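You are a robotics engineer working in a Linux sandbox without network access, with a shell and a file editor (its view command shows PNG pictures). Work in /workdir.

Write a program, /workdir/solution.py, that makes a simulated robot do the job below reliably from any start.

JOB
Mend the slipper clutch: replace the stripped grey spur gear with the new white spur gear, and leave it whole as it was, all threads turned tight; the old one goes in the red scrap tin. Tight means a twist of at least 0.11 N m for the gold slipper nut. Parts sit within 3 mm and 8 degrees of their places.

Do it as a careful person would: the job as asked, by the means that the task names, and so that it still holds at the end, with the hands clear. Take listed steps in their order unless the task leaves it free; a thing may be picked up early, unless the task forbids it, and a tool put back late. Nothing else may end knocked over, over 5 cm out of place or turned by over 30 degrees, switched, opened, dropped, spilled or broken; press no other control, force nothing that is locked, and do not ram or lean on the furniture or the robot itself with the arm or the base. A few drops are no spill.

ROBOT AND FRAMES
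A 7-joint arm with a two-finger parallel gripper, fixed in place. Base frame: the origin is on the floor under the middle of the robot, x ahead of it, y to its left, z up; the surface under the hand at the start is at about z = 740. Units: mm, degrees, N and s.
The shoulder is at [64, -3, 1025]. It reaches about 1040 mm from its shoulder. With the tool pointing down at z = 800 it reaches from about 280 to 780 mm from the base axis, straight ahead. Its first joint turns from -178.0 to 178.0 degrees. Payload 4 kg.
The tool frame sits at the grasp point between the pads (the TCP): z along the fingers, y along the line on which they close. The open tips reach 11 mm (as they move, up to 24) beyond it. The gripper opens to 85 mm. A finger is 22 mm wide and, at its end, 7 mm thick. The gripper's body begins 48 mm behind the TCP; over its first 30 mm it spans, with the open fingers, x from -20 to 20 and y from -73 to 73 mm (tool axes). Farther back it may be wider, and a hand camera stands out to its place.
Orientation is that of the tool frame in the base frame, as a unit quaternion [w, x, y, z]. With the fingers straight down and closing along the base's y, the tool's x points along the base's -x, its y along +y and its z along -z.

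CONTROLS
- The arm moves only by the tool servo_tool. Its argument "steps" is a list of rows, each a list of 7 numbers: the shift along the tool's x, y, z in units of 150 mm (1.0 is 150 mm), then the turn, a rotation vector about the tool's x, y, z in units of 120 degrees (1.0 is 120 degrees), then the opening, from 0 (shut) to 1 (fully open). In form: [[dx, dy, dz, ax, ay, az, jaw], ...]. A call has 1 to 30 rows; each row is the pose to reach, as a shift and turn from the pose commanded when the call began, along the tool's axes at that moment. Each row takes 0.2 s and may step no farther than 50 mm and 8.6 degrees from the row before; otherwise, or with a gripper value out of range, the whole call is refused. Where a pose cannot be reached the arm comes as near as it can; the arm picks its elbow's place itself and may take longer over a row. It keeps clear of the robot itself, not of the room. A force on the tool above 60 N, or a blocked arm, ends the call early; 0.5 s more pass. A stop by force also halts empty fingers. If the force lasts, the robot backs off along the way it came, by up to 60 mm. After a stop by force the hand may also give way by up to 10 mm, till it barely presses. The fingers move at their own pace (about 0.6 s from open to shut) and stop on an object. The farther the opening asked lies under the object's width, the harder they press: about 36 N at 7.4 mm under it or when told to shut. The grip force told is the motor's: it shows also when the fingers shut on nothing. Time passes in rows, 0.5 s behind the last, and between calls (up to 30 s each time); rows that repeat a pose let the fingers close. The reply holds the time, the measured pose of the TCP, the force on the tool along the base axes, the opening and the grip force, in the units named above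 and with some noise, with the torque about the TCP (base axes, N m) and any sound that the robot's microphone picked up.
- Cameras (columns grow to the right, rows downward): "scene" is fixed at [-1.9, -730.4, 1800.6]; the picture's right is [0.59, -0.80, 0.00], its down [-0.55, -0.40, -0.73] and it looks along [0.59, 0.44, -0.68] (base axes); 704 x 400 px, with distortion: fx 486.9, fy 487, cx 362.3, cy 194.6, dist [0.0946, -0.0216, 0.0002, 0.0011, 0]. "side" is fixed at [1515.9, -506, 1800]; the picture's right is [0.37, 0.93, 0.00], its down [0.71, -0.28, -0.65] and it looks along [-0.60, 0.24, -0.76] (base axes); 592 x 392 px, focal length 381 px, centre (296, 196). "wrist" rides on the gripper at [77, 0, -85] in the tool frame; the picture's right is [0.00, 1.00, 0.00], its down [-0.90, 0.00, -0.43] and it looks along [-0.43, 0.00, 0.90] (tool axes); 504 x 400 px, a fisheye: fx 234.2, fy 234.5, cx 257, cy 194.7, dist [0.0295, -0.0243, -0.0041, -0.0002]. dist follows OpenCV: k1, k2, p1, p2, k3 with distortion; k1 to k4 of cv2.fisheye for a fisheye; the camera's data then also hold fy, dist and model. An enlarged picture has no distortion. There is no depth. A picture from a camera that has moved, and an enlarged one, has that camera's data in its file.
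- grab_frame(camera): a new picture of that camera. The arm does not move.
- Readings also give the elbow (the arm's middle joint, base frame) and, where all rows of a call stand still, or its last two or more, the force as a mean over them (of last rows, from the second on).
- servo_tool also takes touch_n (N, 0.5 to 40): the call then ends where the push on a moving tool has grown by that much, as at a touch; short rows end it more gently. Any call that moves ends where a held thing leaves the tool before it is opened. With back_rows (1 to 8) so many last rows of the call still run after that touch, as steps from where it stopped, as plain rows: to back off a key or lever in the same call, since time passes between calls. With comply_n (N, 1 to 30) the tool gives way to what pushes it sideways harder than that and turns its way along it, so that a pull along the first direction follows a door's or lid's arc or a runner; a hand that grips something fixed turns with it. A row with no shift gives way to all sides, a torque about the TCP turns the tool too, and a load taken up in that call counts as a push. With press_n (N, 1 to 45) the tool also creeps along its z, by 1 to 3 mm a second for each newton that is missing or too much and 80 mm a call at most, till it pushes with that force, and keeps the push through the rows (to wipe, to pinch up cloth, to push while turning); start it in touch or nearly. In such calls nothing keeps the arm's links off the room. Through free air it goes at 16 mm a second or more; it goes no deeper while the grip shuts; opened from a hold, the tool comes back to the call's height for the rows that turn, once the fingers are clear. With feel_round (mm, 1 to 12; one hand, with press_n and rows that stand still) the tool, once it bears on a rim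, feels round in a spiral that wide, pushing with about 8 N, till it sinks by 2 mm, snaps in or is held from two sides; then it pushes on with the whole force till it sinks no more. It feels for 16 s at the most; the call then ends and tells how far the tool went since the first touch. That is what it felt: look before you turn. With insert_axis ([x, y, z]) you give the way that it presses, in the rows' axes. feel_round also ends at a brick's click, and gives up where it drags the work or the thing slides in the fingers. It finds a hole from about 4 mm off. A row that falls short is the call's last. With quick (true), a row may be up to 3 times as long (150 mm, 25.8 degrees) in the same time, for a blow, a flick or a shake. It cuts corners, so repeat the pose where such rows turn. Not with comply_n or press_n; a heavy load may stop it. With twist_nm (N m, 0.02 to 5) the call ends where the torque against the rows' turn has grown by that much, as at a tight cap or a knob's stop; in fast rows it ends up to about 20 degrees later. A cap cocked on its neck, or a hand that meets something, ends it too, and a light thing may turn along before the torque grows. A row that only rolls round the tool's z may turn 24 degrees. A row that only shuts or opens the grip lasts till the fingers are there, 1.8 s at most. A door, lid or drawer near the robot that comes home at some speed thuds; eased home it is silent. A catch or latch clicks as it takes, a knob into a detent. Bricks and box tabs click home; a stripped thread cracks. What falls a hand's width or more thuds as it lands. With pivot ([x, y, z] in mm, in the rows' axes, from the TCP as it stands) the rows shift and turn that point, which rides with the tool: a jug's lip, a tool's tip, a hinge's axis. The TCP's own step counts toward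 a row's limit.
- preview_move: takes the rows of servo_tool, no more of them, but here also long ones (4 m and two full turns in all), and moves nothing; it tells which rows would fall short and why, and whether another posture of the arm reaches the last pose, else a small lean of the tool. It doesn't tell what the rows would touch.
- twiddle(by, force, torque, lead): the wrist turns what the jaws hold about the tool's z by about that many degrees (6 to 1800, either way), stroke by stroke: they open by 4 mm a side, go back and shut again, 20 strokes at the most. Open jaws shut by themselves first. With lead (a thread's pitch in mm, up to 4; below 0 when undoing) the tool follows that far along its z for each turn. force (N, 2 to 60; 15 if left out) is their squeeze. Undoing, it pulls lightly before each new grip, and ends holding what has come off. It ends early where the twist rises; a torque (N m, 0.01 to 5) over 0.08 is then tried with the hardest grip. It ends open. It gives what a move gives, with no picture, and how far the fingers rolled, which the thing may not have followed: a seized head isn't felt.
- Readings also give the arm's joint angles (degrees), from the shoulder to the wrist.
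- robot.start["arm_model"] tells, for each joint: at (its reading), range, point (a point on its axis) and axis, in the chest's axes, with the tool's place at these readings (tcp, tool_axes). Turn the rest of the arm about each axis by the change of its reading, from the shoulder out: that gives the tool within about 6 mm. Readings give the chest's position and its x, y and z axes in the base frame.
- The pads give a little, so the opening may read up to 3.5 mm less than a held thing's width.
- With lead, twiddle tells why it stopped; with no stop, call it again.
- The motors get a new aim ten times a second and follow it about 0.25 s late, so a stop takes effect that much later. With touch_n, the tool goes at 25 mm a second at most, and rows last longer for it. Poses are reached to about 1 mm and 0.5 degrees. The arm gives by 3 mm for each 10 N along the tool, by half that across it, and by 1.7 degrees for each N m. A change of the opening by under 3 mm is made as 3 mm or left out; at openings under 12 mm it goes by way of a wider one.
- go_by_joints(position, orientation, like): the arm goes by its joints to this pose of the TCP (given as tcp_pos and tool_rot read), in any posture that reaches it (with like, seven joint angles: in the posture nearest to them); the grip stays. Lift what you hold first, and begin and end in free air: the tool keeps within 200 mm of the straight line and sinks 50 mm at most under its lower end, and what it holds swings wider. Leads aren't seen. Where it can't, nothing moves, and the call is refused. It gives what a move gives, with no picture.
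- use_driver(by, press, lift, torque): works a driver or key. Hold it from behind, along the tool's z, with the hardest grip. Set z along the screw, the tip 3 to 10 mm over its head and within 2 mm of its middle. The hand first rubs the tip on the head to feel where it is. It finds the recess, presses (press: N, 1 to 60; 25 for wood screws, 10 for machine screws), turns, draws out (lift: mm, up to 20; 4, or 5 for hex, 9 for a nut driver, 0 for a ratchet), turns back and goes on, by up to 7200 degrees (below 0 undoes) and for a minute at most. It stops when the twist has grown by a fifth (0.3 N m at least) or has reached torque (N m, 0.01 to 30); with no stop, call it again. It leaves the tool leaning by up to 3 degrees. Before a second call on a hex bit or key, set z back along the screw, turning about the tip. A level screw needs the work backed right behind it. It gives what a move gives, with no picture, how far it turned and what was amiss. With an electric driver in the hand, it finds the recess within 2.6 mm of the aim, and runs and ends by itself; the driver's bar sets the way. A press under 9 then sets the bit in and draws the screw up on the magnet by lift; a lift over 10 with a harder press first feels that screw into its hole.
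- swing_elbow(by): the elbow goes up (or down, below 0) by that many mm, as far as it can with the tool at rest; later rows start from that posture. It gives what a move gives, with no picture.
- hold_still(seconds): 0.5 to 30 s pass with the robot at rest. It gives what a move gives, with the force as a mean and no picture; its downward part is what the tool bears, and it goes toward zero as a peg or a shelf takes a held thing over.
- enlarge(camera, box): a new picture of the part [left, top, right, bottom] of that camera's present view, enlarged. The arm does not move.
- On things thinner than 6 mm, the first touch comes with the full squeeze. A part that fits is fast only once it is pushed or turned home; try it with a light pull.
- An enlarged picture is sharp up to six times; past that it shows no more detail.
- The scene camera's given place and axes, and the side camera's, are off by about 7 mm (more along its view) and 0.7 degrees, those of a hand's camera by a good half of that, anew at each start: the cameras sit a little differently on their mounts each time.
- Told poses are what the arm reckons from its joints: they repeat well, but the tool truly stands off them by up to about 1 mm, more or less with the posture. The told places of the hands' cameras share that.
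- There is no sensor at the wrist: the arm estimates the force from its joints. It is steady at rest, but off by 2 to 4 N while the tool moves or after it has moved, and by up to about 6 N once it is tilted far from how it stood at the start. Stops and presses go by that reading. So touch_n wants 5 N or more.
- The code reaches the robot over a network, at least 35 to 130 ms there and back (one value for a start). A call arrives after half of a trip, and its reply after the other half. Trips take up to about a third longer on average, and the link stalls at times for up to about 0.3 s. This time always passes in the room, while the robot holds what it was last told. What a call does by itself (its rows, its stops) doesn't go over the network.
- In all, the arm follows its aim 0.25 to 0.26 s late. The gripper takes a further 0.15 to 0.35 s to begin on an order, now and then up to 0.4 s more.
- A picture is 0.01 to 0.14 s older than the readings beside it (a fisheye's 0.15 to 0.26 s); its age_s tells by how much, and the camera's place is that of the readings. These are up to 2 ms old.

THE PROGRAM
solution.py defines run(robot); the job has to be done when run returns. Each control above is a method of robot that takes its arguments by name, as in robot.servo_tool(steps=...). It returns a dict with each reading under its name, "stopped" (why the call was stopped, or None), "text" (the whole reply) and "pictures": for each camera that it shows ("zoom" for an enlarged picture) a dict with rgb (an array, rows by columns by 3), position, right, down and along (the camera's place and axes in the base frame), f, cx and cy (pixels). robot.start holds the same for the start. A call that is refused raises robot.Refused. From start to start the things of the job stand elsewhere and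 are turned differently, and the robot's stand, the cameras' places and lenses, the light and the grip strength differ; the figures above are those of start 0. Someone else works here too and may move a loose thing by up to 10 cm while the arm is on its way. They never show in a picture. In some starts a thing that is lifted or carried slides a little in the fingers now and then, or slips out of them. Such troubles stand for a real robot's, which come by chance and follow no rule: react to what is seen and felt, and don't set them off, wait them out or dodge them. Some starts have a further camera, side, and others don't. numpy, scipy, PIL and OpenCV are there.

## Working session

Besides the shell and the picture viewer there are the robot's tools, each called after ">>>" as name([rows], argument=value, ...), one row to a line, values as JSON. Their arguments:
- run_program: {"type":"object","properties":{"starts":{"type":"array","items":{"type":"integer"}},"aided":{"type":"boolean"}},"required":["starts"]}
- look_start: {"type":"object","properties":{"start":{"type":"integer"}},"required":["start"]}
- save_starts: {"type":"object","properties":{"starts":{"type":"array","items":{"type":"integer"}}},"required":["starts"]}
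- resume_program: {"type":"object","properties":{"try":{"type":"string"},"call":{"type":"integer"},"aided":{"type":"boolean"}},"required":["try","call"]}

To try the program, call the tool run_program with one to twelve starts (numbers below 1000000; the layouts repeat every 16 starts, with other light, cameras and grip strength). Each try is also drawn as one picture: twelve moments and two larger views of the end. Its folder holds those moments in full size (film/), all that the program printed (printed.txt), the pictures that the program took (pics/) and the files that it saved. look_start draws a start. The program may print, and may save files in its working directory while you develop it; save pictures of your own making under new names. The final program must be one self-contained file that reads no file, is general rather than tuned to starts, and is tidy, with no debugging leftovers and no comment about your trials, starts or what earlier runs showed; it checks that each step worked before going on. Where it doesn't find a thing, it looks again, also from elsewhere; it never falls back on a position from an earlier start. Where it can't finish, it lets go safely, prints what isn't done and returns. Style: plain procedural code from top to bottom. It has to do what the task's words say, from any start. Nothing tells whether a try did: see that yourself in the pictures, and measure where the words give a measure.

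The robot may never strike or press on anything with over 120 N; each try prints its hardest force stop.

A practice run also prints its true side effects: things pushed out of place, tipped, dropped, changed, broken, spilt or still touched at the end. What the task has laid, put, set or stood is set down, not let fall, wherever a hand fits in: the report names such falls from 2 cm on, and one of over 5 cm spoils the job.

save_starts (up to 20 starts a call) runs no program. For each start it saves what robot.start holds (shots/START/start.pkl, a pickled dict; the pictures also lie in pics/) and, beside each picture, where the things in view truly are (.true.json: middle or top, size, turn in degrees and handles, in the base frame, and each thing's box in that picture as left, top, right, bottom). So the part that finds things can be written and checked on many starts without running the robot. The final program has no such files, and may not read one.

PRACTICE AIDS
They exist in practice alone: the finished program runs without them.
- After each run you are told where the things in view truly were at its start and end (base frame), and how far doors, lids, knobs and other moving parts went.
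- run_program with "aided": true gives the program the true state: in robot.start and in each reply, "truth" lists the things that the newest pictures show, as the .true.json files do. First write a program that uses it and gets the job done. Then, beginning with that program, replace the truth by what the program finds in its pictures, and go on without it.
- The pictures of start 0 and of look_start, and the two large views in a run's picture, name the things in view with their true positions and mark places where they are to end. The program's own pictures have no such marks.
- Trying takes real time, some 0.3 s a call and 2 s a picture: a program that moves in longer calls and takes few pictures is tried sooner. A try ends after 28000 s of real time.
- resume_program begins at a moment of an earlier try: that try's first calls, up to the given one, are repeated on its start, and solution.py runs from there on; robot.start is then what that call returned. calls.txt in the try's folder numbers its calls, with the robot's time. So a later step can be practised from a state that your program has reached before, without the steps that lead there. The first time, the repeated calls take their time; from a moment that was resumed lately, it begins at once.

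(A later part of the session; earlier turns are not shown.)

>>> run_program(starts=[112,113,114,115,116,117,118,119,120,121,122,123], aided=true)

```text
start 112: the program ran to its end; ended at 802 s after 319 calls; force stops 0; side effects: none; picture: runs/022_start112/film.png
truly, at the start (base frame, mm): new white spur gear middle [350.0, 385.0, 761.0], turned 0.0 degrees; black gear cover middle [568.0, 433.0, 843.0], turned 0.0 degrees; red scrap tin top [374.0, 495.0, 754.0], turned 0.0 degrees
truly, at the end (base frame, mm): new white spur gear middle [561.0, 433.0, 831.0], turned 0.0 degrees; black gear cover middle [568.0, 433.0, 843.0], turned 0.0 degrees; stripped grey spur gear middle [372.0, 496.0, 757.0], turned -90.0 degrees; red scrap tin top [374.0, 495.0, 754.0], turned 0.0 degrees; red scrap tin middle [374.0, 495.0, 759.0], turned 0.0 degrees; black rod end middle [235.0, 516.0, 761.0], turned 0.0 degrees; gold spring cup middle [262.0, 458.0, 754.0], turned 0.0 degrees; long red spring middle [209.0, 458.0, 765.0], turned 0.0 degrees; white spring divider middle [262.0, 398.0, 753.0], turned 0.0 degrees; slipper clutch leaflet middle [533.0, 715.0, 873.0], turned -3.0 degrees; test gearbox middle [562.0, 433.0, 804.0], turned 0.0 degrees; short blue spring middle [209.0, 398.0, 758.0], turned 0.0 degrees; blue parts board middle [562.0, 433.0, 751.0], turned 0.0 degrees; gold shock body middle [155.0, 455.0, 767.0], turned 0.0 degrees; shock stand middle [52.0, 458.0, 767.0], turned 0.0 degrees; shock pair leaflet middle [52.0, 717.0, 873.0], turned 0.0 degrees
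Done.
sim 801.8 real 500 pics 63

start 113: the program ran to its end; ended at 39 s after 40 calls; force stops 0; side effects: none; picture: runs/022_start113/film.png
truly, at the start (base frame, mm): new white spur gear middle [555.0, 60.0, 761.0], turned -45.0 degrees; black gear cover middle [744.0, -61.0, 843.0], turned -45.0 degrees; red scrap tin top [589.0, -66.0, 753.0], turned 49.0 degrees; white spring divider middle [502.0, 131.0, 753.0], turned -45.0 degrees; long red spring middle [507.0, 211.0, 765.0], turned -45.0 degrees; gold shock body middle [467.0, 247.0, 767.0], turned -45.0 degrees; gold spring cup middle [545.0, 174.0, 754.0], turned -45.0 degrees; shock stand middle [396.0, 322.0, 767.0], turned -45.0 degrees; red scrap tin middle [588.0, -66.0, 758.0], turned 49.0 degrees; grey parts board middle [396.0, 322.0, 753.0], turned -45.0 degrees
truly, at the end (base frame, mm): new white spur gear middle [555.0, 60.0, 761.0], turned -45.0 degrees; black gear cover middle [744.0, -61.0, 843.0], turned -45.0 degrees; red scrap tin top [589.0, -66.0, 753.0], turned 49.0 degrees; red scrap tin middle [588.0, -66.0, 758.0], turned 49.0 degrees; test gearbox middle [739.0, -56.0, 804.0], turned -45.0 degrees; blue parts board middle [739.0, -56.0, 751.0], turned -45.0 degrees; white spring divider middle [502.0, 131.0, 753.0], turned -45.0 degrees; short blue spring middle [465.0, 169.0, 758.0], turned -45.0 degrees; long red spring middle [507.0, 211.0, 765.0], turned -45.0 degrees; gold shock body middle [467.0, 247.0, 767.0], turned -45.0 degrees
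Not done: the gearbox is not found. Left to do: cover (park), nut (park), spring (park), plate (park), old gear (scrap), new gear (slide_on), plate (slide_on), spring (slide_on), nut (screw_on), cover (snap_on)
sim 38.5 real 30 pics 21

start 114: the program ran to its end; ended at 769 s after 301 calls; force stops 0; side effects: none; picture: runs/022_start114/film.png
truly, at the start (base frame, mm): new white spur gear middle [555.0, 60.0, 761.0], turned -45.0 degrees; black gear cover middle [744.0, -61.0, 843.0], turned -45.0 degrees; red scrap tin top [648.0, 85.0, 754.0], turned 131.0 degrees; short blue spring middle [465.0, 169.0, 758.0], turned -45.0 degrees; white spring divider middle [502.0, 131.0, 753.0], turned -45.0 degrees; long red spring middle [507.0, 211.0, 765.0], turned -45.0 degrees; gold spring cup middle [545.0, 174.0, 754.0], turned -45.0 degrees; gold shock body middle [467.0, 247.0, 767.0], turned -45.0 degrees; black rod end middle [566.0, 234.0, 761.0], turned -45.0 degrees; red scrap tin middle [648.0, 85.0, 759.0], turned 131.0 degrees; shock stand middle [396.0, 322.0, 767.0], turned -45.0 degrees; grey parts board middle [396.0, 322.0, 753.0], turned -45.0 degrees; test gearbox middle [739.0, -56.0, 804.0], turned -45.0 degrees; blue parts board middle [739.0, -56.0, 751.0], turned -45.0 degrees
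truly, at the end (base frame, mm): new white spur gear middle [739.0, -56.0, 831.0], turned -105.0 degrees; black gear cover middle [744.0, -61.0, 843.0], turned -45.0 degrees; stripped grey spur gear middle [648.0, 86.0, 757.0], turned 42.0 degrees; red scrap tin top [648.0, 85.0, 754.0], turned 131.0 degrees; red scrap tin middle [648.0, 85.0, 759.0], turned 131.0 degrees; gold spring cup middle [545.0, 174.0, 754.0], turned -45.0 degrees; white spring divider middle [502.0, 131.0, 753.0], turned -45.0 degrees; test gearbox middle [739.0, -56.0, 804.0], turned -45.0 degrees; blue parts board middle [739.0, -56.0, 751.0], turned -45.0 degrees; black rod end middle [566.0, 234.0, 761.0], turned -45.0 degrees; long red spring middle [507.0, 211.0, 765.0], turned -45.0 degrees; short blue spring middle [465.0, 169.0, 758.0], turned -45.0 degrees; gold shock body middle [467.0, 247.0, 767.0], turned -45.0 degrees; slipper clutch leaflet middle [974.0, 111.0, 873.0], turned -50.0 degrees; shock stand middle [396.0, 322.0, 767.0], turned -45.0 degrees; grey parts board middle [396.0, 322.0, 753.0], turned -45.0 degrees
Done.
sim 769.0 real 461 pics 59

start 115: the program ran to its end; ended at 656 s after 437 calls; force stops 0; side effects: none; picture: runs/022_start115/film.png
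truly, at the start (base frame, mm): new white spur gear middle [385.0, -350.0, 761.0], turned -90.0 degrees; black gear cover middle [433.0, -569.0, 843.0], turned -90.0 degrees; red scrap tin top [496.0, -428.0, 754.0], turned 170.0 degrees
truly, at the end (base frame, mm): new white spur gear middle [433.0, -562.0, 831.0], turned -91.0 degrees; purple pressure plate middle [433.0, -562.0, 837.0], turned -90.0 degrees; slipper spring middle [434.0, -571.0, 846.0], turned -179.0 degrees; gold slipper nut middle [354.0, -559.0, 755.0], turned 165.0 degrees; black gear cover middle [396.0, -433.0, 775.0], turned -90.0 degrees; stripped grey spur gear middle [497.0, -428.0, 757.0], turned 45.0 degrees; red scrap tin top [496.0, -428.0, 754.0], turned 170.0 degrees; white spring divider middle [398.0, -262.0, 753.0], turned -90.0 degrees; short blue spring middle [398.0, -209.0, 758.0], turned -90.0 degrees; gold spring cup middle [458.0, -262.0, 754.0], turned -90.0 degrees; test gearbox middle [433.0, -562.0, 804.0], turned -90.0 degrees; red scrap tin middle [496.0, -428.0, 759.0], turned 170.0 degrees; long red spring middle [458.0, -209.0, 765.0], turned -90.0 degrees; blue parts board middle [433.0, -562.0, 751.0], turned -90.0 degrees; gold shock body middle [455.0, -155.0, 767.0], turned -90.0 degrees; black rod end middle [516.0, -235.0, 761.0], turned -90.0 degrees
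Not done: the spring cannot be picked up. Left to do: spring (slide_on), nut (screw_on), cover (snap_on)
sim 656.3 real 402 pics 156

start 116: the program ran to its end; ended at 768 s after 292 calls; force stops 0; side effects: none; picture: runs/022_start116/film.png
truly, at the start (base frame, mm): new white spur gear middle [520.0, 95.0, 761.0], turned -45.0 degrees; black gear cover middle [708.0, -25.0, 843.0], turned -45.0 degrees; red scrap tin top [637.0, 105.0, 754.0], turned 112.0 degrees; test gearbox middle [704.0, -21.0, 804.0], turned -45.0 degrees; white spring divider middle [467.0, 167.0, 753.0], turned -45.0 degrees; red scrap tin middle [637.0, 105.0, 759.0], turned 112.0 degrees; short blue spring middle [429.0, 204.0, 758.0], turned -45.0 degrees
truly, at the end (base frame, mm): new white spur gear middle [704.0, -21.0, 831.0], turned -44.0 degrees; black gear cover middle [708.0, -25.0, 843.0], turned -45.0 degrees; stripped grey spur gear middle [638.0, 106.0, 757.0], turned 22.0 degrees; red scrap tin top [637.0, 105.0, 754.0], turned 112.0 degrees; red scrap tin middle [637.0, 105.0, 759.0], turned 112.0 degrees; test gearbox middle [704.0, -21.0, 804.0], turned -45.0 degrees; gold spring cup middle [509.0, 209.0, 754.0], turned -45.0 degrees; white spring divider middle [467.0, 167.0, 753.0], turned -45.0 degrees; blue parts board middle [704.0, -21.0, 751.0], turned -45.0 degrees; black rod end middle [531.0, 269.0, 761.0], turned -45.0 degrees; long red spring middle [472.0, 247.0, 765.0], turned -45.0 degrees; short blue spring middle [429.0, 204.0, 758.0], turned -45.0 degrees; gold shock body middle [431.0, 282.0, 767.0], turned -45.0 degrees; slipper clutch leaflet middle [906.0, 176.0, 873.0], turned -60.0 degrees; shock stand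 middle [361.0, 358.0, 767.0], turned -45.0 degrees; grey parts board middle [361.0, 358.0, 753.0], turned -45.0 degrees
Done.
sim 767.9 real 453 pics 59

start 117: the program ran to its end; ended at 769 s after 297 calls; force stops 0; side effects: none; picture: runs/022_start117/film.png
truly, at the start (base frame, mm): new white spur gear middle [335.0, -250.0, 761.0], turned -90.0 degrees; black gear cover middle [383.0, -469.0, 843.0], turned -90.0 degrees; red scrap tin top [445.0, -274.0, 754.0], turned -90.0 degrees; test gearbox middle [383.0, -462.0, 804.0], turned -90.0 degrees; blue parts board middle [383.0, -462.0, 751.0], turned -90.0 degrees
truly, at the end (base frame, mm): new white spur gear middle [383.0, -463.0, 831.0], turned -151.0 degrees; black gear cover middle [383.0, -469.0, 843.0], turned -90.0 degrees; stripped grey spur gear middle [446.0, -273.0, 757.0], turned -180.0 degrees; red scrap tin top [445.0, -274.0, 754.0], turned -90.0 degrees; red scrap tin middle [445.0, -274.0, 759.0], turned -90.0 degrees; black rod end middle [466.0, -135.0, 761.0], turned -90.0 degrees; gold spring cup middle [408.0, -162.0, 754.0], turned -90.0 degrees; long red spring middle [408.0, -109.0, 765.0], turned -90.0 degrees; white spring divider middle [348.0, -162.0, 753.0], turned -90.0 degrees; test gearbox middle [383.0, -462.0, 804.0], turned -90.0 degrees; short blue spring middle [348.0, -109.0, 758.0], turned -90.0 degrees; blue parts board middle [383.0, -462.0, 751.0], turned -90.0 degrees; gold shock body middle [405.0, -55.0, 767.0], turned -90.0 degrees; slipper clutch leaflet middle [632.0, -558.0, 873.0], turned -94.0 degrees; shock stand middle [408.0, 48.0, 767.0], turned -90.0 degrees; shock pair leaflet middle [667.0, 48.0, 873.0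], turned -90.0 degrees
Done.
sim 768.7 real 462 pics 59

start 118: the program ran to its end; ended at 793 s after 298 calls; force stops 0; side effects: none; picture: runs/022_start118/film.png
truly, at the start (base frame, mm): new white spur gear middle [385.0, -350.0, 761.0], turned -90.0 degrees; black gear cover middle [433.0, -569.0, 843.0], turned -90.0 degrees; red scrap tin top [495.0, -374.0, 754.0], turned -90.0 degrees; test gearbox middle [433.0, -562.0, 804.0], turned -90.0 degrees; blue parts board middle [433.0, -562.0, 751.0], turned -90.0 degrees; red scrap tin middle [495.0, -374.0, 759.0], turned -90.0 degrees
truly, at the end (base frame, mm): new white spur gear middle [433.0, -562.0, 831.0], turned -90.0 degrees; black gear cover middle [433.0, -569.0, 843.0], turned -90.0 degrees; stripped grey spur gear middle [495.0, -373.0, 757.0], turned -180.0 degrees; red scrap tin top [495.0, -374.0, 754.0], turned -90.0 degrees; red scrap tin middle [495.0, -374.0, 759.0], turned -90.0 degrees; black rod end middle [516.0, -235.0, 761.0], turned -90.0 degrees; gold spring cup middle [458.0, -262.0, 754.0], turned -90.0 degrees; long red spring middle [458.0, -209.0, 765.0], turned -90.0 degrees; white spring divider middle [398.0, -262.0, 753.0], turned -90.0 degrees; test gearbox middle [433.0, -562.0, 804.0], turned -90.0 degrees; short blue spring middle [398.0, -209.0, 758.0], turned -90.0 degrees; blue parts board middle [433.0, -562.0, 751.0], turned -90.0 degrees; gold shock body middle [455.0, -155.0, 767.0], turned -90.0 degrees; slipper clutch leaflet middle [744.0, -570.0, 873.0], turned -70.0 degrees; shock stand middle [458.0, -52.0, 767.0], turned -90.0 degrees; shock pair leaflet middle [717.0, -52.0, 873.0], turned -90.0 degrees
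Done.
sim 792.5 real 472 pics 59

start 119: the program ran to its end; ended at 538 s after 260 calls; force stops 0; side effects: none; picture: runs/022_start119/film.png
truly, at the start (base frame, mm): new white spur gear middle [484.0, 131.0, 761.0], turned -45.0 degrees; black gear cover middle [673.0, 10.0, 843.0], turned -45.0 degrees; red scrap tin top [623.0, 156.0, 754.0], turned 139.0 degrees
truly, at the end (base frame, mm): new white spur gear middle [668.0, 15.0, 831.0], turned -45.0 degrees; purple pressure plate middle [528.0, 238.0, 743.0], turned 114.0 degrees; slipper spring middle [492.0, 213.0, 746.0], turned 151.0 degrees; gold slipper nut middle [539.0, 182.0, 755.0], turned 117.0 degrees; black gear cover middle [558.0, 91.0, 775.0], turned -47.0 degrees; stripped grey spur gear middle [622.0, 155.0, 757.0], turned -131.0 degrees; red scrap tin top [623.0, 156.0, 754.0], turned 139.0 degrees; gold spring cup middle [474.0, 245.0, 754.0], turned -45.0 degrees; black rod end middle [496.0, 305.0, 761.0], turned -45.0 degrees; long red spring middle [436.0, 282.0, 765.0], turned -45.0 degrees; white spring divider middle [432.0, 202.0, 753.0], turned -45.0 degrees; short blue spring middle [393.0, 240.0, 758.0], turned -48.0 degrees; red scrap tin middle [623.0, 156.0, 759.0], turned 139.0 degrees; gold shock body middle [396.0, 317.0, 767.0], turned -45.0 degrees; shock stand middle [325.0, 393.0, 767.0], turned -45.0 degrees; test gearbox middle [668.0, 15.0, 804.0], turned -45.0 degrees
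Not done: the plate cannot be picked up. Left to do: plate (slide_on), spring (slide_on), nut (screw_on), cover (snap_on)
sim 538.0 real 301 pics 52

start 120: the program ran to its end; ended at 478 s after 177 calls; force stops 0; side effects: sp spur is still touched; picture: runs/022_start120/film.png
truly, at the start (base frame, mm): new white spur gear middle [520.0, 95.0, 761.0], turned -45.0 degrees; black gear cover middle [708.0, -25.0, 843.0], turned -45.0 degrees; red scrap tin top [633.0, 114.0, 754.0], turned -128.0 degrees; white spring divider middle [467.0, 167.0, 753.0], turned -45.0 degrees; short blue spring middle [429.0, 204.0, 758.0], turned -45.0 degrees; gold spring cup middle [509.0, 209.0, 754.0], turned -45.0 degrees; long red spring middle [472.0, 247.0, 765.0], turned -45.0 degrees; red scrap tin middle [633.0, 114.0, 759.0], turned -128.0 degrees; gold shock body middle [431.0, 282.0, 767.0], turned -45.0 degrees; test gearbox middle [704.0, -21.0, 804.0], turned -45.0 degrees; blue parts board middle [704.0, -21.0, 751.0], turned -45.0 degrees
truly, at the end (base frame, mm): new white spur gear middle [703.0, -21.0, 928.0], turned -105.0 degrees; purple pressure plate middle [718.0, -139.0, 753.0], turned -46.0 degrees; slipper spring middle [684.0, -113.0, 756.0], turned -136.0 degrees; gold slipper nut middle [650.0, -80.0, 755.0], turned 30.0 degrees; black gear cover middle [579.0, 36.0, 775.0], turned -45.0 degrees; stripped grey spur gear middle [634.0, 114.0, 757.0], turned -3.0 degrees; red scrap tin top [633.0, 114.0, 754.0], turned -128.0 degrees; test gearbox middle [703.0, -21.0, 804.0], turned -45.0 degrees; blue parts board middle [704.0, -21.0, 751.0], turned -45.0 degrees; red scrap tin middle [633.0, 114.0, 759.0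], turned -128.0 degrees; slipper clutch leaflet middle [881.0, 229.0, 873.0], turned -33.0 degrees; gold spring cup middle [509.0, 209.0, 754.0], turned -45.0 degrees; white spring divider middle [467.0, 167.0, 753.0], turned -45.0 degrees; black rod end middle [531.0, 269.0, 761.0], turned -45.0 degrees; long red spring middle [472.0, 247.0, 765.0], turned -45.0 degrees; gold shock body middle [431.0, 282.0, 767.0], turned -45.0 degrees
Not done: there is no room for the new gear. Left to do: new gear (slide_on), plate (slide_on), spring (slide_on), nut (screw_on), cover (snap_on)
Not set down: there is no room for the new gear
sim 477.9 real 309 pics 34

start 121: the program ran to its end; ended at 744 s after 293 calls; force stops 0; side effects: none; picture: runs/022_start121/film.png
truly, at the start (base frame, mm): new white spur gear middle [335.0, -250.0, 761.0], turned -90.0 degrees; black gear cover middle [383.0, -469.0, 843.0], turned -90.0 degrees; red scrap tin top [429.0, -309.0, 754.0], turned -21.0 degrees; red scrap tin middle [429.0, -309.0, 759.0], turned -21.0 degrees; test gearbox middle [383.0, -462.0, 804.0], turned -90.0 degrees; slipper clutch leaflet middle [612.0, -486.0, 873.0], turned -92.0 degrees; blue parts board middle [383.0, -462.0, 751.0], turned -90.0 degrees; gold spring cup middle [408.0, -162.0, 754.0], turned -90.0 degrees; white spring divider middle [348.0, -162.0, 753.0], turned -90.0 degrees; black rod end middle [466.0, -135.0, 761.0], turned -90.0 degrees; long red spring middle [408.0, -109.0, 765.0], turned -90.0 degrees; short blue spring middle [348.0, -109.0, 758.0], turned -90.0 degrees; gold shock body middle [405.0, -55.0, 767.0], turned -90.0 degrees
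truly, at the end (base frame, mm): new white spur gear middle [383.0, -462.0, 831.0], turned -91.0 degrees; black gear cover middle [383.0, -469.0, 843.0], turned -90.0 degrees; stripped grey spur gear middle [430.0, -310.0, 757.0], turned -122.0 degrees; red scrap tin top [429.0, -309.0, 754.0], turned -21.0 degrees; red scrap tin middle [429.0, -309.0, 759.0], turned -21.0 degrees; gold spring cup middle [408.0, -162.0, 754.0], turned -90.0 degrees; black rod end middle [466.0, -135.0, 761.0], turned -90.0 degrees; white spring divider middle [348.0, -162.0, 753.0], turned -90.0 degrees; short blue spring middle [348.0, -109.0, 758.0], turned -90.0 degrees; test gearbox middle [383.0, -462.0, 804.0], turned -90.0 degrees; gold shock body middle [405.0, -55.0, 767.0], turned -90.0 degrees; blue parts board middle [383.0, -462.0, 751.0], turned -90.0 degrees; slipper clutch leaflet middle [612.0, -486.0, 873.0], turned -92.0 degrees; shock stand middle [408.0, 48.0, 767.0], turned -90.0 degrees; grey parts board middle [408.0, 48.0, 753.0], turned -90.0 degrees; shock pair leaflet middle [667.0, 48.0, 873.0], turned -90.0 degrees
Done.
sim 744.4 real 463 pics 59

start 122: the program ran to its end; ended at 885 s after 341 calls; force stops 1, the hardest at 60 N; side effects: sp box was pushed out of place; picture: runs/022_start122/film.png
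truly, at the start (base frame, mm): new white spur gear middle [555.0, 60.0, 761.0], turned -45.0 degrees; black gear cover middle [744.0, -61.0, 843.0], turned -45.0 degrees; red scrap tin top [660.0, 112.0, 754.0], turned 73.0 degrees; shock stand middle [396.0, 322.0, 767.0], turned -45.0 degrees; gold shock body middle [467.0, 247.0, 767.0], turned -45.0 degrees; grey parts board middle [396.0, 322.0, 753.0], turned -45.0 degrees; shock pair leaflet middle [579.0, 505.0, 873.0], turned -45.0 degrees; long red spring middle [507.0, 211.0, 765.0], turned -45.0 degrees; short blue spring middle [465.0, 169.0, 758.0], turned -45.0 degrees; gold spring cup middle [545.0, 174.0, 754.0], turned -45.0 degrees; white spring divider middle [502.0, 131.0, 753.0], turned -45.0 degrees; red scrap tin middle [660.0, 112.0, 759.0], turned 73.0 degrees
truly, at the end (base frame, mm): new white spur gear middle [680.0, -107.0, 831.0], turned -41.0 degrees; black gear cover middle [685.0, -111.0, 843.0], turned -40.0 degrees; stripped grey spur gear middle [661.0, 113.0, 757.0], turned 18.0 degrees; red scrap tin top [661.0, 112.0, 754.0], turned 73.0 degrees; red scrap tin middle [661.0, 112.0, 759.0], turned 73.0 degrees; gold spring cup middle [545.0, 174.0, 754.0], turned -45.0 degrees; black rod end middle [566.0, 234.0, 761.0], turned -45.0 degrees; white spring divider middle [502.0, 131.0, 753.0], turned -45.0 degrees; long red spring middle [507.0, 211.0, 765.0], turned -45.0 degrees; short blue spring middle [465.0, 169.0, 758.0], turned -45.0 degrees; gold shock body middle [467.0, 247.0, 767.0], turned -45.0 degrees; test gearbox middle [680.0, -107.0, 804.0], turned -41.0 degrees; blue parts board middle [739.0, -56.0, 751.0], turned -45.0 degrees; shock stand middle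 [396.0, 322.0, 767.0], turned -45.0 degrees; grey parts board middle [396.0, 322.0, 753.0], turned -45.0 degrees; slipper clutch leaflet middle [963.0, 116.0, 873.0], turned -52.0 degrees
Done.
sim 884.6 real 551 pics 67

start 123: the program ran to its end; ended at 763 s after 291 calls; force stops 0; side effects: none; picture: runs/022_start123/film.png
truly, at the start (base frame, mm): new white spur gear middle [385.0, -350.0, 761.0], turned -90.0 degrees; black gear cover middle [433.0, -569.0, 843.0], turned -90.0 degrees; red scrap tin top [314.0, -471.0, 752.0], turned 82.0 degrees; white spring divider middle [398.0, -262.0, 753.0], turned -90.0 degrees; short blue spring middle [398.0, -209.0, 758.0], turned -90.0 degrees; gold spring cup middle [458.0, -262.0, 754.0], turned -90.0 degrees; long red spring middle [458.0, -209.0, 765.0], turned -90.0 degrees; gold shock body middle [455.0, -155.0, 767.0], turned -90.0 degrees; red scrap tin middle [313.0, -471.0, 757.0], turned 82.0 degrees; test gearbox middle [433.0, -562.0, 804.0], turned -90.0 degrees; shock stand middle [458.0, -52.0, 767.0], turned -90.0 degrees; blue parts board middle [433.0, -562.0, 751.0], turned -90.0 degrees; grey parts board middle [458.0, -52.0, 753.0], turned -90.0 degrees
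truly, at the end (base frame, mm): new white spur gear middle [433.0, -562.0, 831.0], turned -90.0 degrees; black gear cover middle [433.0, -569.0, 843.0], turned -90.0 degrees; stripped grey spur gear middle [309.0, -470.0, 755.0], turned -7.0 degrees; red scrap tin top [312.0, -471.0, 752.0], turned 83.0 degrees; red scrap tin middle [311.0, -471.0, 757.0], turned 83.0 degrees; test gearbox middle [433.0, -562.0, 804.0], turned -90.0 degrees; blue parts board middle [433.0, -562.0, 751.0], turned -90.0 degrees; white spring divider middle [398.0, -262.0, 753.0], turned -90.0 degrees; gold spring cup middle [458.0, -262.0, 754.0], turned -90.0 degrees; short blue spring middle [398.0, -209.0, 758.0], turned -90.0 degrees; long red spring middle [458.0, -209.0, 765.0], turned -90.0 degrees; black rod end middle [516.0, -235.0, 761.0], turned -90.0 degrees; gold shock body middle [455.0, -155.0, 767.0], turned -90.0 degrees
Done.
sim 763.3 real 465 pics 59
```

```bash
cd /workdir; ls; python dev/events.py 022; wc -l src/*.py
```

```text
__pycache__
a0.png
a1.png
a2.png
a3.png
a4.png
build.sh
dev
last.sh
ls_starts.py
m.png
m2.png
m_scene.png
m_wrist.png
mont.py
pics
runs
shots
sm.sh
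solution.py
src
src_v1
start0
022_start112 seats 0.42 0.41 0.48 0.11 0.95 0.16 | 440.0 see plate <pic 36> None; 440.0 survey plate [46; 458.2 fetch plate: grip False; 481.0 slide_on plate feel_round
022_start113 seats  | 15.5 see gearbox <pic 2> None; 15.5 see gearbox <pic 3> None; 18.8 see gearbox <pic 5> None; 18.8 see gearbox <pic 6> None; 22.5 see gearbox <pic 8> None; 25.6 see gearbox <pic 10> None; 25.6 see gearbox <pic 11> None; 29.5 see gearbox <pic 13> None; 29.5 see gearbox <pic 14> None; 33.2 see gearbox <pic 16> None; 33.2 see gearbox <pic 17> None; 36.6 see gearbox <pic 19> None; 36.6 see gearbox <pic 20> None
022_start114 seats 0.49 0.62 0.36 0.18 0.71 0.31 | 418.6 slide_on new gear feel_round
022_start115 seats inf 0.44 0.28 inf inf | 331.8 thud; 331.8 the held thing left the t; 331.8 park spring: park False; 339.9 survey spring [ ; 344.1 see spring <pic 25> None; 527.1 slide_on spring feel_round; 541.3 slide_on spring: slide_on False; 544.1 survey spring [ ; 548.2 see spring <pic 54> None; 550.5 see spring <pic 56> None; 550.5 see spring <pic 57> None; 550.5 see spring <pic 58> None; 550.5 see spring <pic 59> None; 550.5 see spring <pic 60> None; 554.4 see spring <pic 62> None; 554.4 see spring <pic 63> None; 554.4 see spring <pic 64> None; 554.4 see spring <pic 65> None; 554.4 see spring <pic 66> None; 564.8 see spring <pic 69> None; 564.8 survey spring [ ; 570.8 see spring <pic 72> None; 570.8 see spring <pic 73> None; 570.8 see spring <pic 74> None; 570.8 see spring <pic 75> None; 570.8 see spring <pic 76> None; 573.9 see spring <pic 78> None; 573.9 see spring <pic 79> None; 573.9 see spring <pic 80> None; 573.9 s
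022_start116 seats 0.46 0.14 0.54 0.27 0.90 0.51 | 
022_start117 seats 0.28 0.42 0.66 0.12 1.06 0.50 | 
022_start118 seats 0.40 0.55 1.09 0.24 0.97 0.19 | 465.5 slide_on plate feel_round
022_start119 seats inf 0.54 | 40.4 see gearbox <pic 12> None; 43.4 see gearbox <pic 14> None; 357.3 thud; 357.3 the held thing left the t; 357.3 park plate: park False; 363.5 see plate <pic 29> None; 363.5 survey plate [45; 463.5 slide_on new gear feel_round; 473.0 slide_on new gear feel_round; 495.9 fetch plate: grip False; 513.2 fetch plate: grip False
022_start120 seats  | 425.1 slide_on new gear feel_round; 432.9 slide_on new gear feel_round; 450.1 slide_on new gear: feel_round False; 451.9 slide_on new gear feel_round; 469.1 slide_on new gear: feel_round False; 469.1 slide_on new gear: slide_on False
022_start121 seats 0.14 0.24 0.37 0.13 0.99 0.16 | 
022_start122 seats 0.36 0.48 0.46 2.01 0.20 0.79 0.20 | 548.0 screw_on nut: feel_round False; 548.0 screw_on nut: screw_on False; 557.9 the force on the tool pas; 557.9 park nut: park False; 564.1 see gearbox <pic 48> None; 564.1 survey gearbox N; 843.8 short; 845.4 short; 857.9 short; 858.8 short
022_start123 seats 0.36 0.24 0.47 0.18 0.76 0.16 | 
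   35 src/10_head.py
   58 src/20_geom.py
  120 src/30_vision.py
   56 src/35_detect.py
  132 src/40_motion.py
  190 src/50_find.py
   76 src/60_room.py
  285 src/70_job.py
  952 total
```

```bash
cd /workdir; cat src/10_head.py src/20_geom.py src/30_vision.py src/35_detect.py
```

```text
"""Mend the slipper clutch: the stripped spur gear goes in the scrap tin, the new one on the shaft.

Lengths are in mm and angles in degrees, in the robot's base frame. A place is [x, y, z, yaw]: the middle of a
thing's foot and its turn about the vertical. The hand's yaw is the direction in which its camera stands out.
"""
import cv2
import numpy as np
from scipy.optimize import least_squares
from scipy.spatial.transform import Rotation

TABLE_Z, BOARD_Z, BOSS_Z, MOUNT_Z, SHAFT_TOP = 740.0, 750.0, 758.0, 818.0, 859.0
SURVEY_Z, TRAVEL_Z = 1000.0, 905.0
FINGER_LENGTH, PAD_CIRCLE = 24.5, 10.0
PITCH, TWIST = 0.8, 0.16

# seat: height of the foot on the gearbox; grip: height of the TCP over the foot; width: as the fingers read it.
PARTS = {
    'cover': dict(seat=818.0, height=50.0, radius=41.0, grip=50.0, width=34.5, colour='black'),
    'nut': dict(seat=852.0, height=10.0, radius=8.2, grip=25.5, width=16.5, colour='gold'),
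    'spring': dict(seat=840.0, height=10.5, radius=5.0, grip=27.0, width=10.9, colour='steel'),
    'plate': dict(seat=834.0, height=5.6, radius=13.4, grip=25.0, width=26.9, colour='purple'),
    'old gear': dict(seat=828.0, height=6.0, radius=22.5, grip=21.0, width=44.6, colour='grey'),
    'new gear': dict(seat=828.0, height=6.0, radius=22.5, grip=21.0, width=44.6, colour='grey'),
}

# Boxes as (x, y, half length, half width, top). In the blue board's axes: its long edges, its two bosses and its pin,
# the grey board beside it and the leaflet that leans away behind it. In the gearbox's axes: base, mount, gears and shaft.
BOSS = (-212, -48)
FIXTURES = ((0, -110, 240, 0, 747), (0, 110, 240, 0, 747), (*BOSS, 11, 11, 760), (212, -48, 14, 14, 760), (111, 15, 8, 8, 785),
            (-320, 0, 50, 110, 770), (0, 130, 330, 0, 775), (0, 150, 330, 0, 830), (0, 175, 330, 0, 900))
GEARBOX = ((0, 0, 65, 45, 762), (8, 0, 48, 36, 822), (7, 0, 34, 27, 842), (0, 0, 17, 17, 868))

S = {}


# ---------------------------------------------------------------- shapes

def spin(points, yaw):
    c, s = np.cos(np.radians(yaw)), np.sin(np.radians(yaw))
    return np.asarray(points, float) @ np.array([[c, s], [-s, c]])


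def wrap(angle, period=360.0):
    return (angle + period / 2) % period - period / 2


def apart(a, b):
    return float(np.hypot(a[0] - b[0], a[1] - b[1]))


def beside(place, x, y):
    """The point at x, y in a place's own axes."""
    return np.asarray(place[:2]) + spin([x, y], place[3])


def seen_from(place, xy):
    """A point in a place's own axes."""
    return spin(np.asarray(xy[:2]) - place[:2], -place[3])


def grid(place, x, y, half_length, half_width, z):
    """Points about 7 mm apart on a level oblong that is given in a place's own axes."""
    xs, ys = np.meshgrid(*(middle + np.linspace(-half, half, int(half / 3.5) + 2) for middle, half in ((x, half_length), (y, half_width))))
    return np.c_[spin(np.c_[xs.ravel(), ys.ravel()], place[3]) + place[:2], np.full(xs.size, z)]


def circle(radius, x=0.0, y=0.0, corners=48):
    a = np.arange(corners) * 2 * np.pi / corners
    return np.c_[x + radius * np.cos(a), y + radius * np.sin(a)]


def oblong(x0, x1, half_width, rounding=0.0):
    return np.vstack([circle(rounding, x, y * (half_width - rounding))
                      for x in (x0 + rounding, x1 - rounding) for y in (-1, 1)])


def body(name):
    """A thing's shape as convex prisms: (outline, bottom, top) over its foot."""
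    if name == 'board':
        return [(oblong(-240, 240, 110), 0, 0)]
    if name == 'mount':
        return [(oblong(-35.2, 50.0, 30.5, 15), 0, 0)]
    if name == 'tin':
        return [(oblong(-45, 45, 40, 8), 14, 18)]
    if name == 'lettering':
        return [(oblong(-9.6, 9.6, 1.7), 0, 0)]
    if name == 'pads':
        return [(circle(2.6, x, y), 0, 0) for x, y in circle(PAD_CIRCLE, corners=6)]
    if name == 'cover':
        return [(np.vstack([circle(26.5), circle(11, 30)]), 0, 23), (circle(17), 23, 50)]
    return [(circle(PARTS[name]['radius']), 0, PARTS[name]['height'])]


# ---------------------------------------------------------------- pictures

def camera_axes(pic):
    return np.array([pic['right'], pic['down'], pic['along']], float).T


def project(pic, points):
    c = (np.asarray(points, float) - pic['position']) @ camera_axes(pic)
    flat = c[..., :2] / np.maximum(c[..., 2:], 1e-3)
    r = np.linalg.norm(flat, axis=-1, keepdims=True) + 1e-9
    k = pic.get('dist')
    if pic.get('model') == 'fisheye':
        t = np.arctan(r)
        flat = flat * t * np.polyval([*k[::-1], 1], t * t) / r
    elif k is not None:
        flat = flat * np.polyval([k[4], k[1], k[0], 1], np.minimum(r, 1.2) ** 2)
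    return flat * [pic['f'], pic.get('fy') or pic['f']] + [pic['cx'], pic['cy']]


def corrected(pic, mount):
    """The hand camera's picture with the measured shift and turn of its mount."""
    turn = Rotation.from_rotvec(pic['tool'] @ mount[3:], degrees=True).as_matrix()
    right, down, along = (turn @ camera_axes(pic)).T
    return dict(pic, position=pic['position'] + pic['tool'] @ mount[:3], right=right, down=down, along=along)


def ramp(value, low, high):
    return np.clip((value - low) / (high - low), 0, 1)


def disc(pic, width, distance):
    """A round kernel as wide as a thing of that width looks from that distance."""
    size = max(5, int(width * pic['f'] / distance) | 1)
    return cv2.getStructuringElement(cv2.MORPH_ELLIPSE, (size, size))


def tone(pic, colour):
    """How much each pixel is of a colour, from 0 to 1."""
    rgb = cv2.GaussianBlur(np.asarray(pic['rgb'], np.float32), (0, 0), 0.8)
    light = rgb.sum(2)
    r, g, b = np.moveaxis(rgb / (light[..., None] + 15), 2, 0)
    blue = ramp(b - r, 0.04, 0.14) * ramp(g - r, -0.02, 0.03)
    if colour == 'board':
        pale = ramp(abs(b - r), 0.1, 0.06) * ramp(light, 200, 350)
        return 0.5 + 0.5 * blue * ramp(light, 80, 150) * ramp(b - g, 0.27, 0.21) - 0.5 * pale
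    if colour == 'steel':
        kernel, shade = disc(pic, 4.0, pic['position'][2] - BOARD_Z), np.log1p(light / 30)
        coils = cv2.morphologyEx(shade, cv2.MORPH_CLOSE, kernel) - cv2.morphologyEx(shade, cv2.MORPH_OPEN, kernel)
        coils = cv2.morphologyEx(coils, cv2.MORPH_CLOSE, kernel)
        return ramp(b - r, 0.17, 0.07) * ramp(coils, 0.07, 0.2) * ramp(np.maximum(r - b, np.minimum(r, b) - g), 0.1, 0.05)
    if colour == 'grey':
        return ramp(np.maximum(abs(b - r), abs(g - r)), 0.14, 0.07) * ramp(light, 100, 200)
    if colour == 'black':
        return (1 - blue) * ramp(light, 260, 150)
    if colour == 'red':
        return ramp(r - np.maximum(g, b), 0.05, 0.3)
    if colour == 'gold':
        return ramp(np.minimum(r, g) - b, 0.05, 0.22)
    if colour == 'purple':
        return ramp(np.minimum(r, b) - g, 0.0, 0.1)
    if colour == 'cork':
        return ramp(r - b, -0.05, 0.3)
    return np.log1p(light / 30) / 2


def top_view(pic, image, middle, z, half, res, unseen=0.5):
    """An image of that picture's pixels laid out on the level z: 2 half + 1 cells each way, res mm apart."""
    steps = np.arange(-half, half + 1) * res
    x, y = np.meshgrid(middle[0] + steps, middle[1] + steps)
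    uv = np.clip(project(pic, np.dstack([x, y, np.full_like(x, z)])), -9, 9999).astype(np.float32)
    return cv2.remap(image.astype(np.float32), uv[..., 0], uv[..., 1], cv2.INTER_LINEAR, borderValue=unseen)


def shadows(pic, name, place, z):
    """The outlines that a thing at a place shows to the camera, on the level z and from the place's middle."""
    eye = np.asarray(pic['position'])
    return [np.vstack([eye[:2] + (spin(outline, place[3]) + place[:2] - eye[:2]) * (eye[2] - z) / (eye[2] - place[2] - h)
                       for h in (bottom, top)]) - place[:2] for outline, bottom, top in body(name)]


def paint(outlines, half, res):
    mask = np.zeros((2 * half + 1, 2 * half + 1), np.uint8)
    for outline in outlines:
        cv2.fillConvexPoly(mask, cv2.convexHull(np.round((outline / res + half) * 16).astype(np.int32)), 1, shift=4)
    return mask


def summit(values, i):
    """The offset of the true peak from the highest sample."""
    if not 0 < i < len(values) - 1:
        return 0.0
    a, b, c = values[i - 1:i + 2]
    return float((c - a) / (2 * (2 * b - a - c) + 1e-12))


def match(pic, image, name, guess, reach, res, inner, outer, turns=(0,)):
    """The place near a guess where a band inside the thing's outline stands out most from a band around it.

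    Gives the place and that contrast.
    """
    guess = np.asarray(guess, float)
    z = guess[2] + max(top for _, _, top in body(name)) / 2
    outlines = [shadows(pic, name, guess + [0, 0, 0, turn], z) for turn in turns]
    half = int((max(abs(o).max() for each in outlines for o in each) + outer) / res) + 2
    span = int(reach / res) + 1
    view = top_view(pic, image, guess, z, half + span, res)
    found = []
    for each in outlines:
        mask = paint(each, half, res)
        inside = mask * (cv2.distanceTransform(mask, cv2.DIST_L2, 5) <= inner / res)
        around = (1 - mask) * (cv2.distanceTransform(1 - mask, cv2.DIST_L2, 5) <= outer / res)
        score = cv2.matchTemplate(view, (inside / inside.sum() - around / around.sum()).astype(np.float32), cv2.TM_CCORR)
        row, col = np.unravel_index(score.argmax(), score.shape)
        found.append((score[row, col], col + summit(score[row], col), row + summit(score[:, col], row)))
    scores = [f[0] for f in found]
    best = int(np.argmax(scores))
    turn = turns[best] + (summit(scores, best) * (turns[1] - turns[0]) if len(turns) > 1 else 0)
    return guess + [(found[best][1] - span) * res, (found[best][2] - span) * res, 0, turn], float(scores[best])


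def closely(pic, colour, name, guess, reach, inner, outer, turns=(0,), res=0.2):
    """A rough match within reach of the guess, then a fine one on the edge. Gives the place and the rough contrast."""
    image = tone(pic, colour)
    place, contrast = match(pic, image, name, guess, reach, max(0.4, reach / 100), inner, outer, turns)
    fine_turns = (0,) if len(turns) == 1 else np.arange(-3, 3.1) * (turns[1] - turns[0]) / 4
    return match(pic, image, name, place, 2 + reach / 50, res, min(inner, 7 * res), min(outer, 7 * res), fine_turns)[0], contrast


def patch_moments(pic, image, middle, z, radius):
    """The middle and the long axis of what stands out on a small round patch."""
    res = 0.1
    half = int(radius / res)
    view = top_view(pic, image, middle, z, half, res)
    inside = paint([circle(radius)], half, res) > 0
    low, high = np.percentile(view[inside], [8, 95])
    m = cv2.moments((ramp(view, 0.7 * low + 0.3 * high, 0.3 * low + 0.7 * high + 1e-6) * inside).astype(np.float32))
    weight = m['m00'] + 1e-9
    return (np.asarray(middle[:2]) + (np.array([m['m10'], m['m01']]) / weight - half) * res,
            np.degrees(np.arctan2(2 * m['mu11'], m['mu20'] - m['mu02'])) / 2)


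def sample(pic, image, points):
    uv = project(pic, points).astype(np.float32)[None]
    return cv2.remap(cv2.blur(image.astype(np.float32), (5, 5)), uv[..., 0], uv[..., 1], cv2.INTER_LINEAR)[0]


def see_pads(name, pic, guess, reach):
    """A gear's place and the middles of its six cork pads, or None. Only the new gear is lighter than its pads."""
    image = tone(pic, 'cork')
    top = np.asarray(guess, float) + [0, 0, PARTS[name]['height'], 0]
    place, _ = match(pic, image, 'pads', top, reach, 0.3, 3, 1.6, np.arange(-30, 30, 5))
    ring = np.array([[*beside(place, x, y), top[2]] for x, y in circle(PAD_CIRCLE, corners=12)])
    cork, green = sample(pic, image, ring), sample(pic, pic['rgb'][..., 1], ring)
    white = np.median(green[::2]) < 0.92 * np.median(green[1::2])
    if np.sort(cork[::2] - np.maximum(cork[1::2], np.roll(cork[1::2], 1)))[2] < 0.1 or white != (name == 'new gear'):
        return None
    pads = np.array([[*patch_moments(pic, image, pad, top[2], 4.2)[0], top[2]] for pad in ring[::2]])
    return np.array([place[0], place[1], guess[2], place[3]]), pads


def see_lettering(pic, guess, reach):
    """The cover's place from the white word on its top, or None."""
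    top = np.asarray(guess, float) + [0, 0, PARTS['cover']['height'], 0]
    strokes = cv2.morphologyEx(tone(pic, 'light'), cv2.MORPH_TOPHAT, disc(pic, 1.8, np.linalg.norm(top[:3] - pic['position'])))
    place, contrast = match(pic, ramp(strokes, 0.1, 0.3), 'lettering', top, reach, 0.3, 2, 3, np.arange(-24, 25, 4))
    if contrast < 0.15:
        return None
    half, res = 260, 0.05
    view = top_view(pic, strokes, place, top[2], half, res) * paint([spin(oblong(-11.5, 11.5, 3), place[3])], half, res)
    rows, columns = np.nonzero(view > view.max() / 2)
    middle, sides, turn = cv2.minAreaRect(((np.c_[columns, rows] - half) * res).astype(np.float32))
    if abs(max(sides) - 19.5) > 2 or min(sides) > 4.8:
        return None
    return np.array([*(place[:2] + middle), guess[2], place[3] + wrap(turn - place[3], 90)])
```

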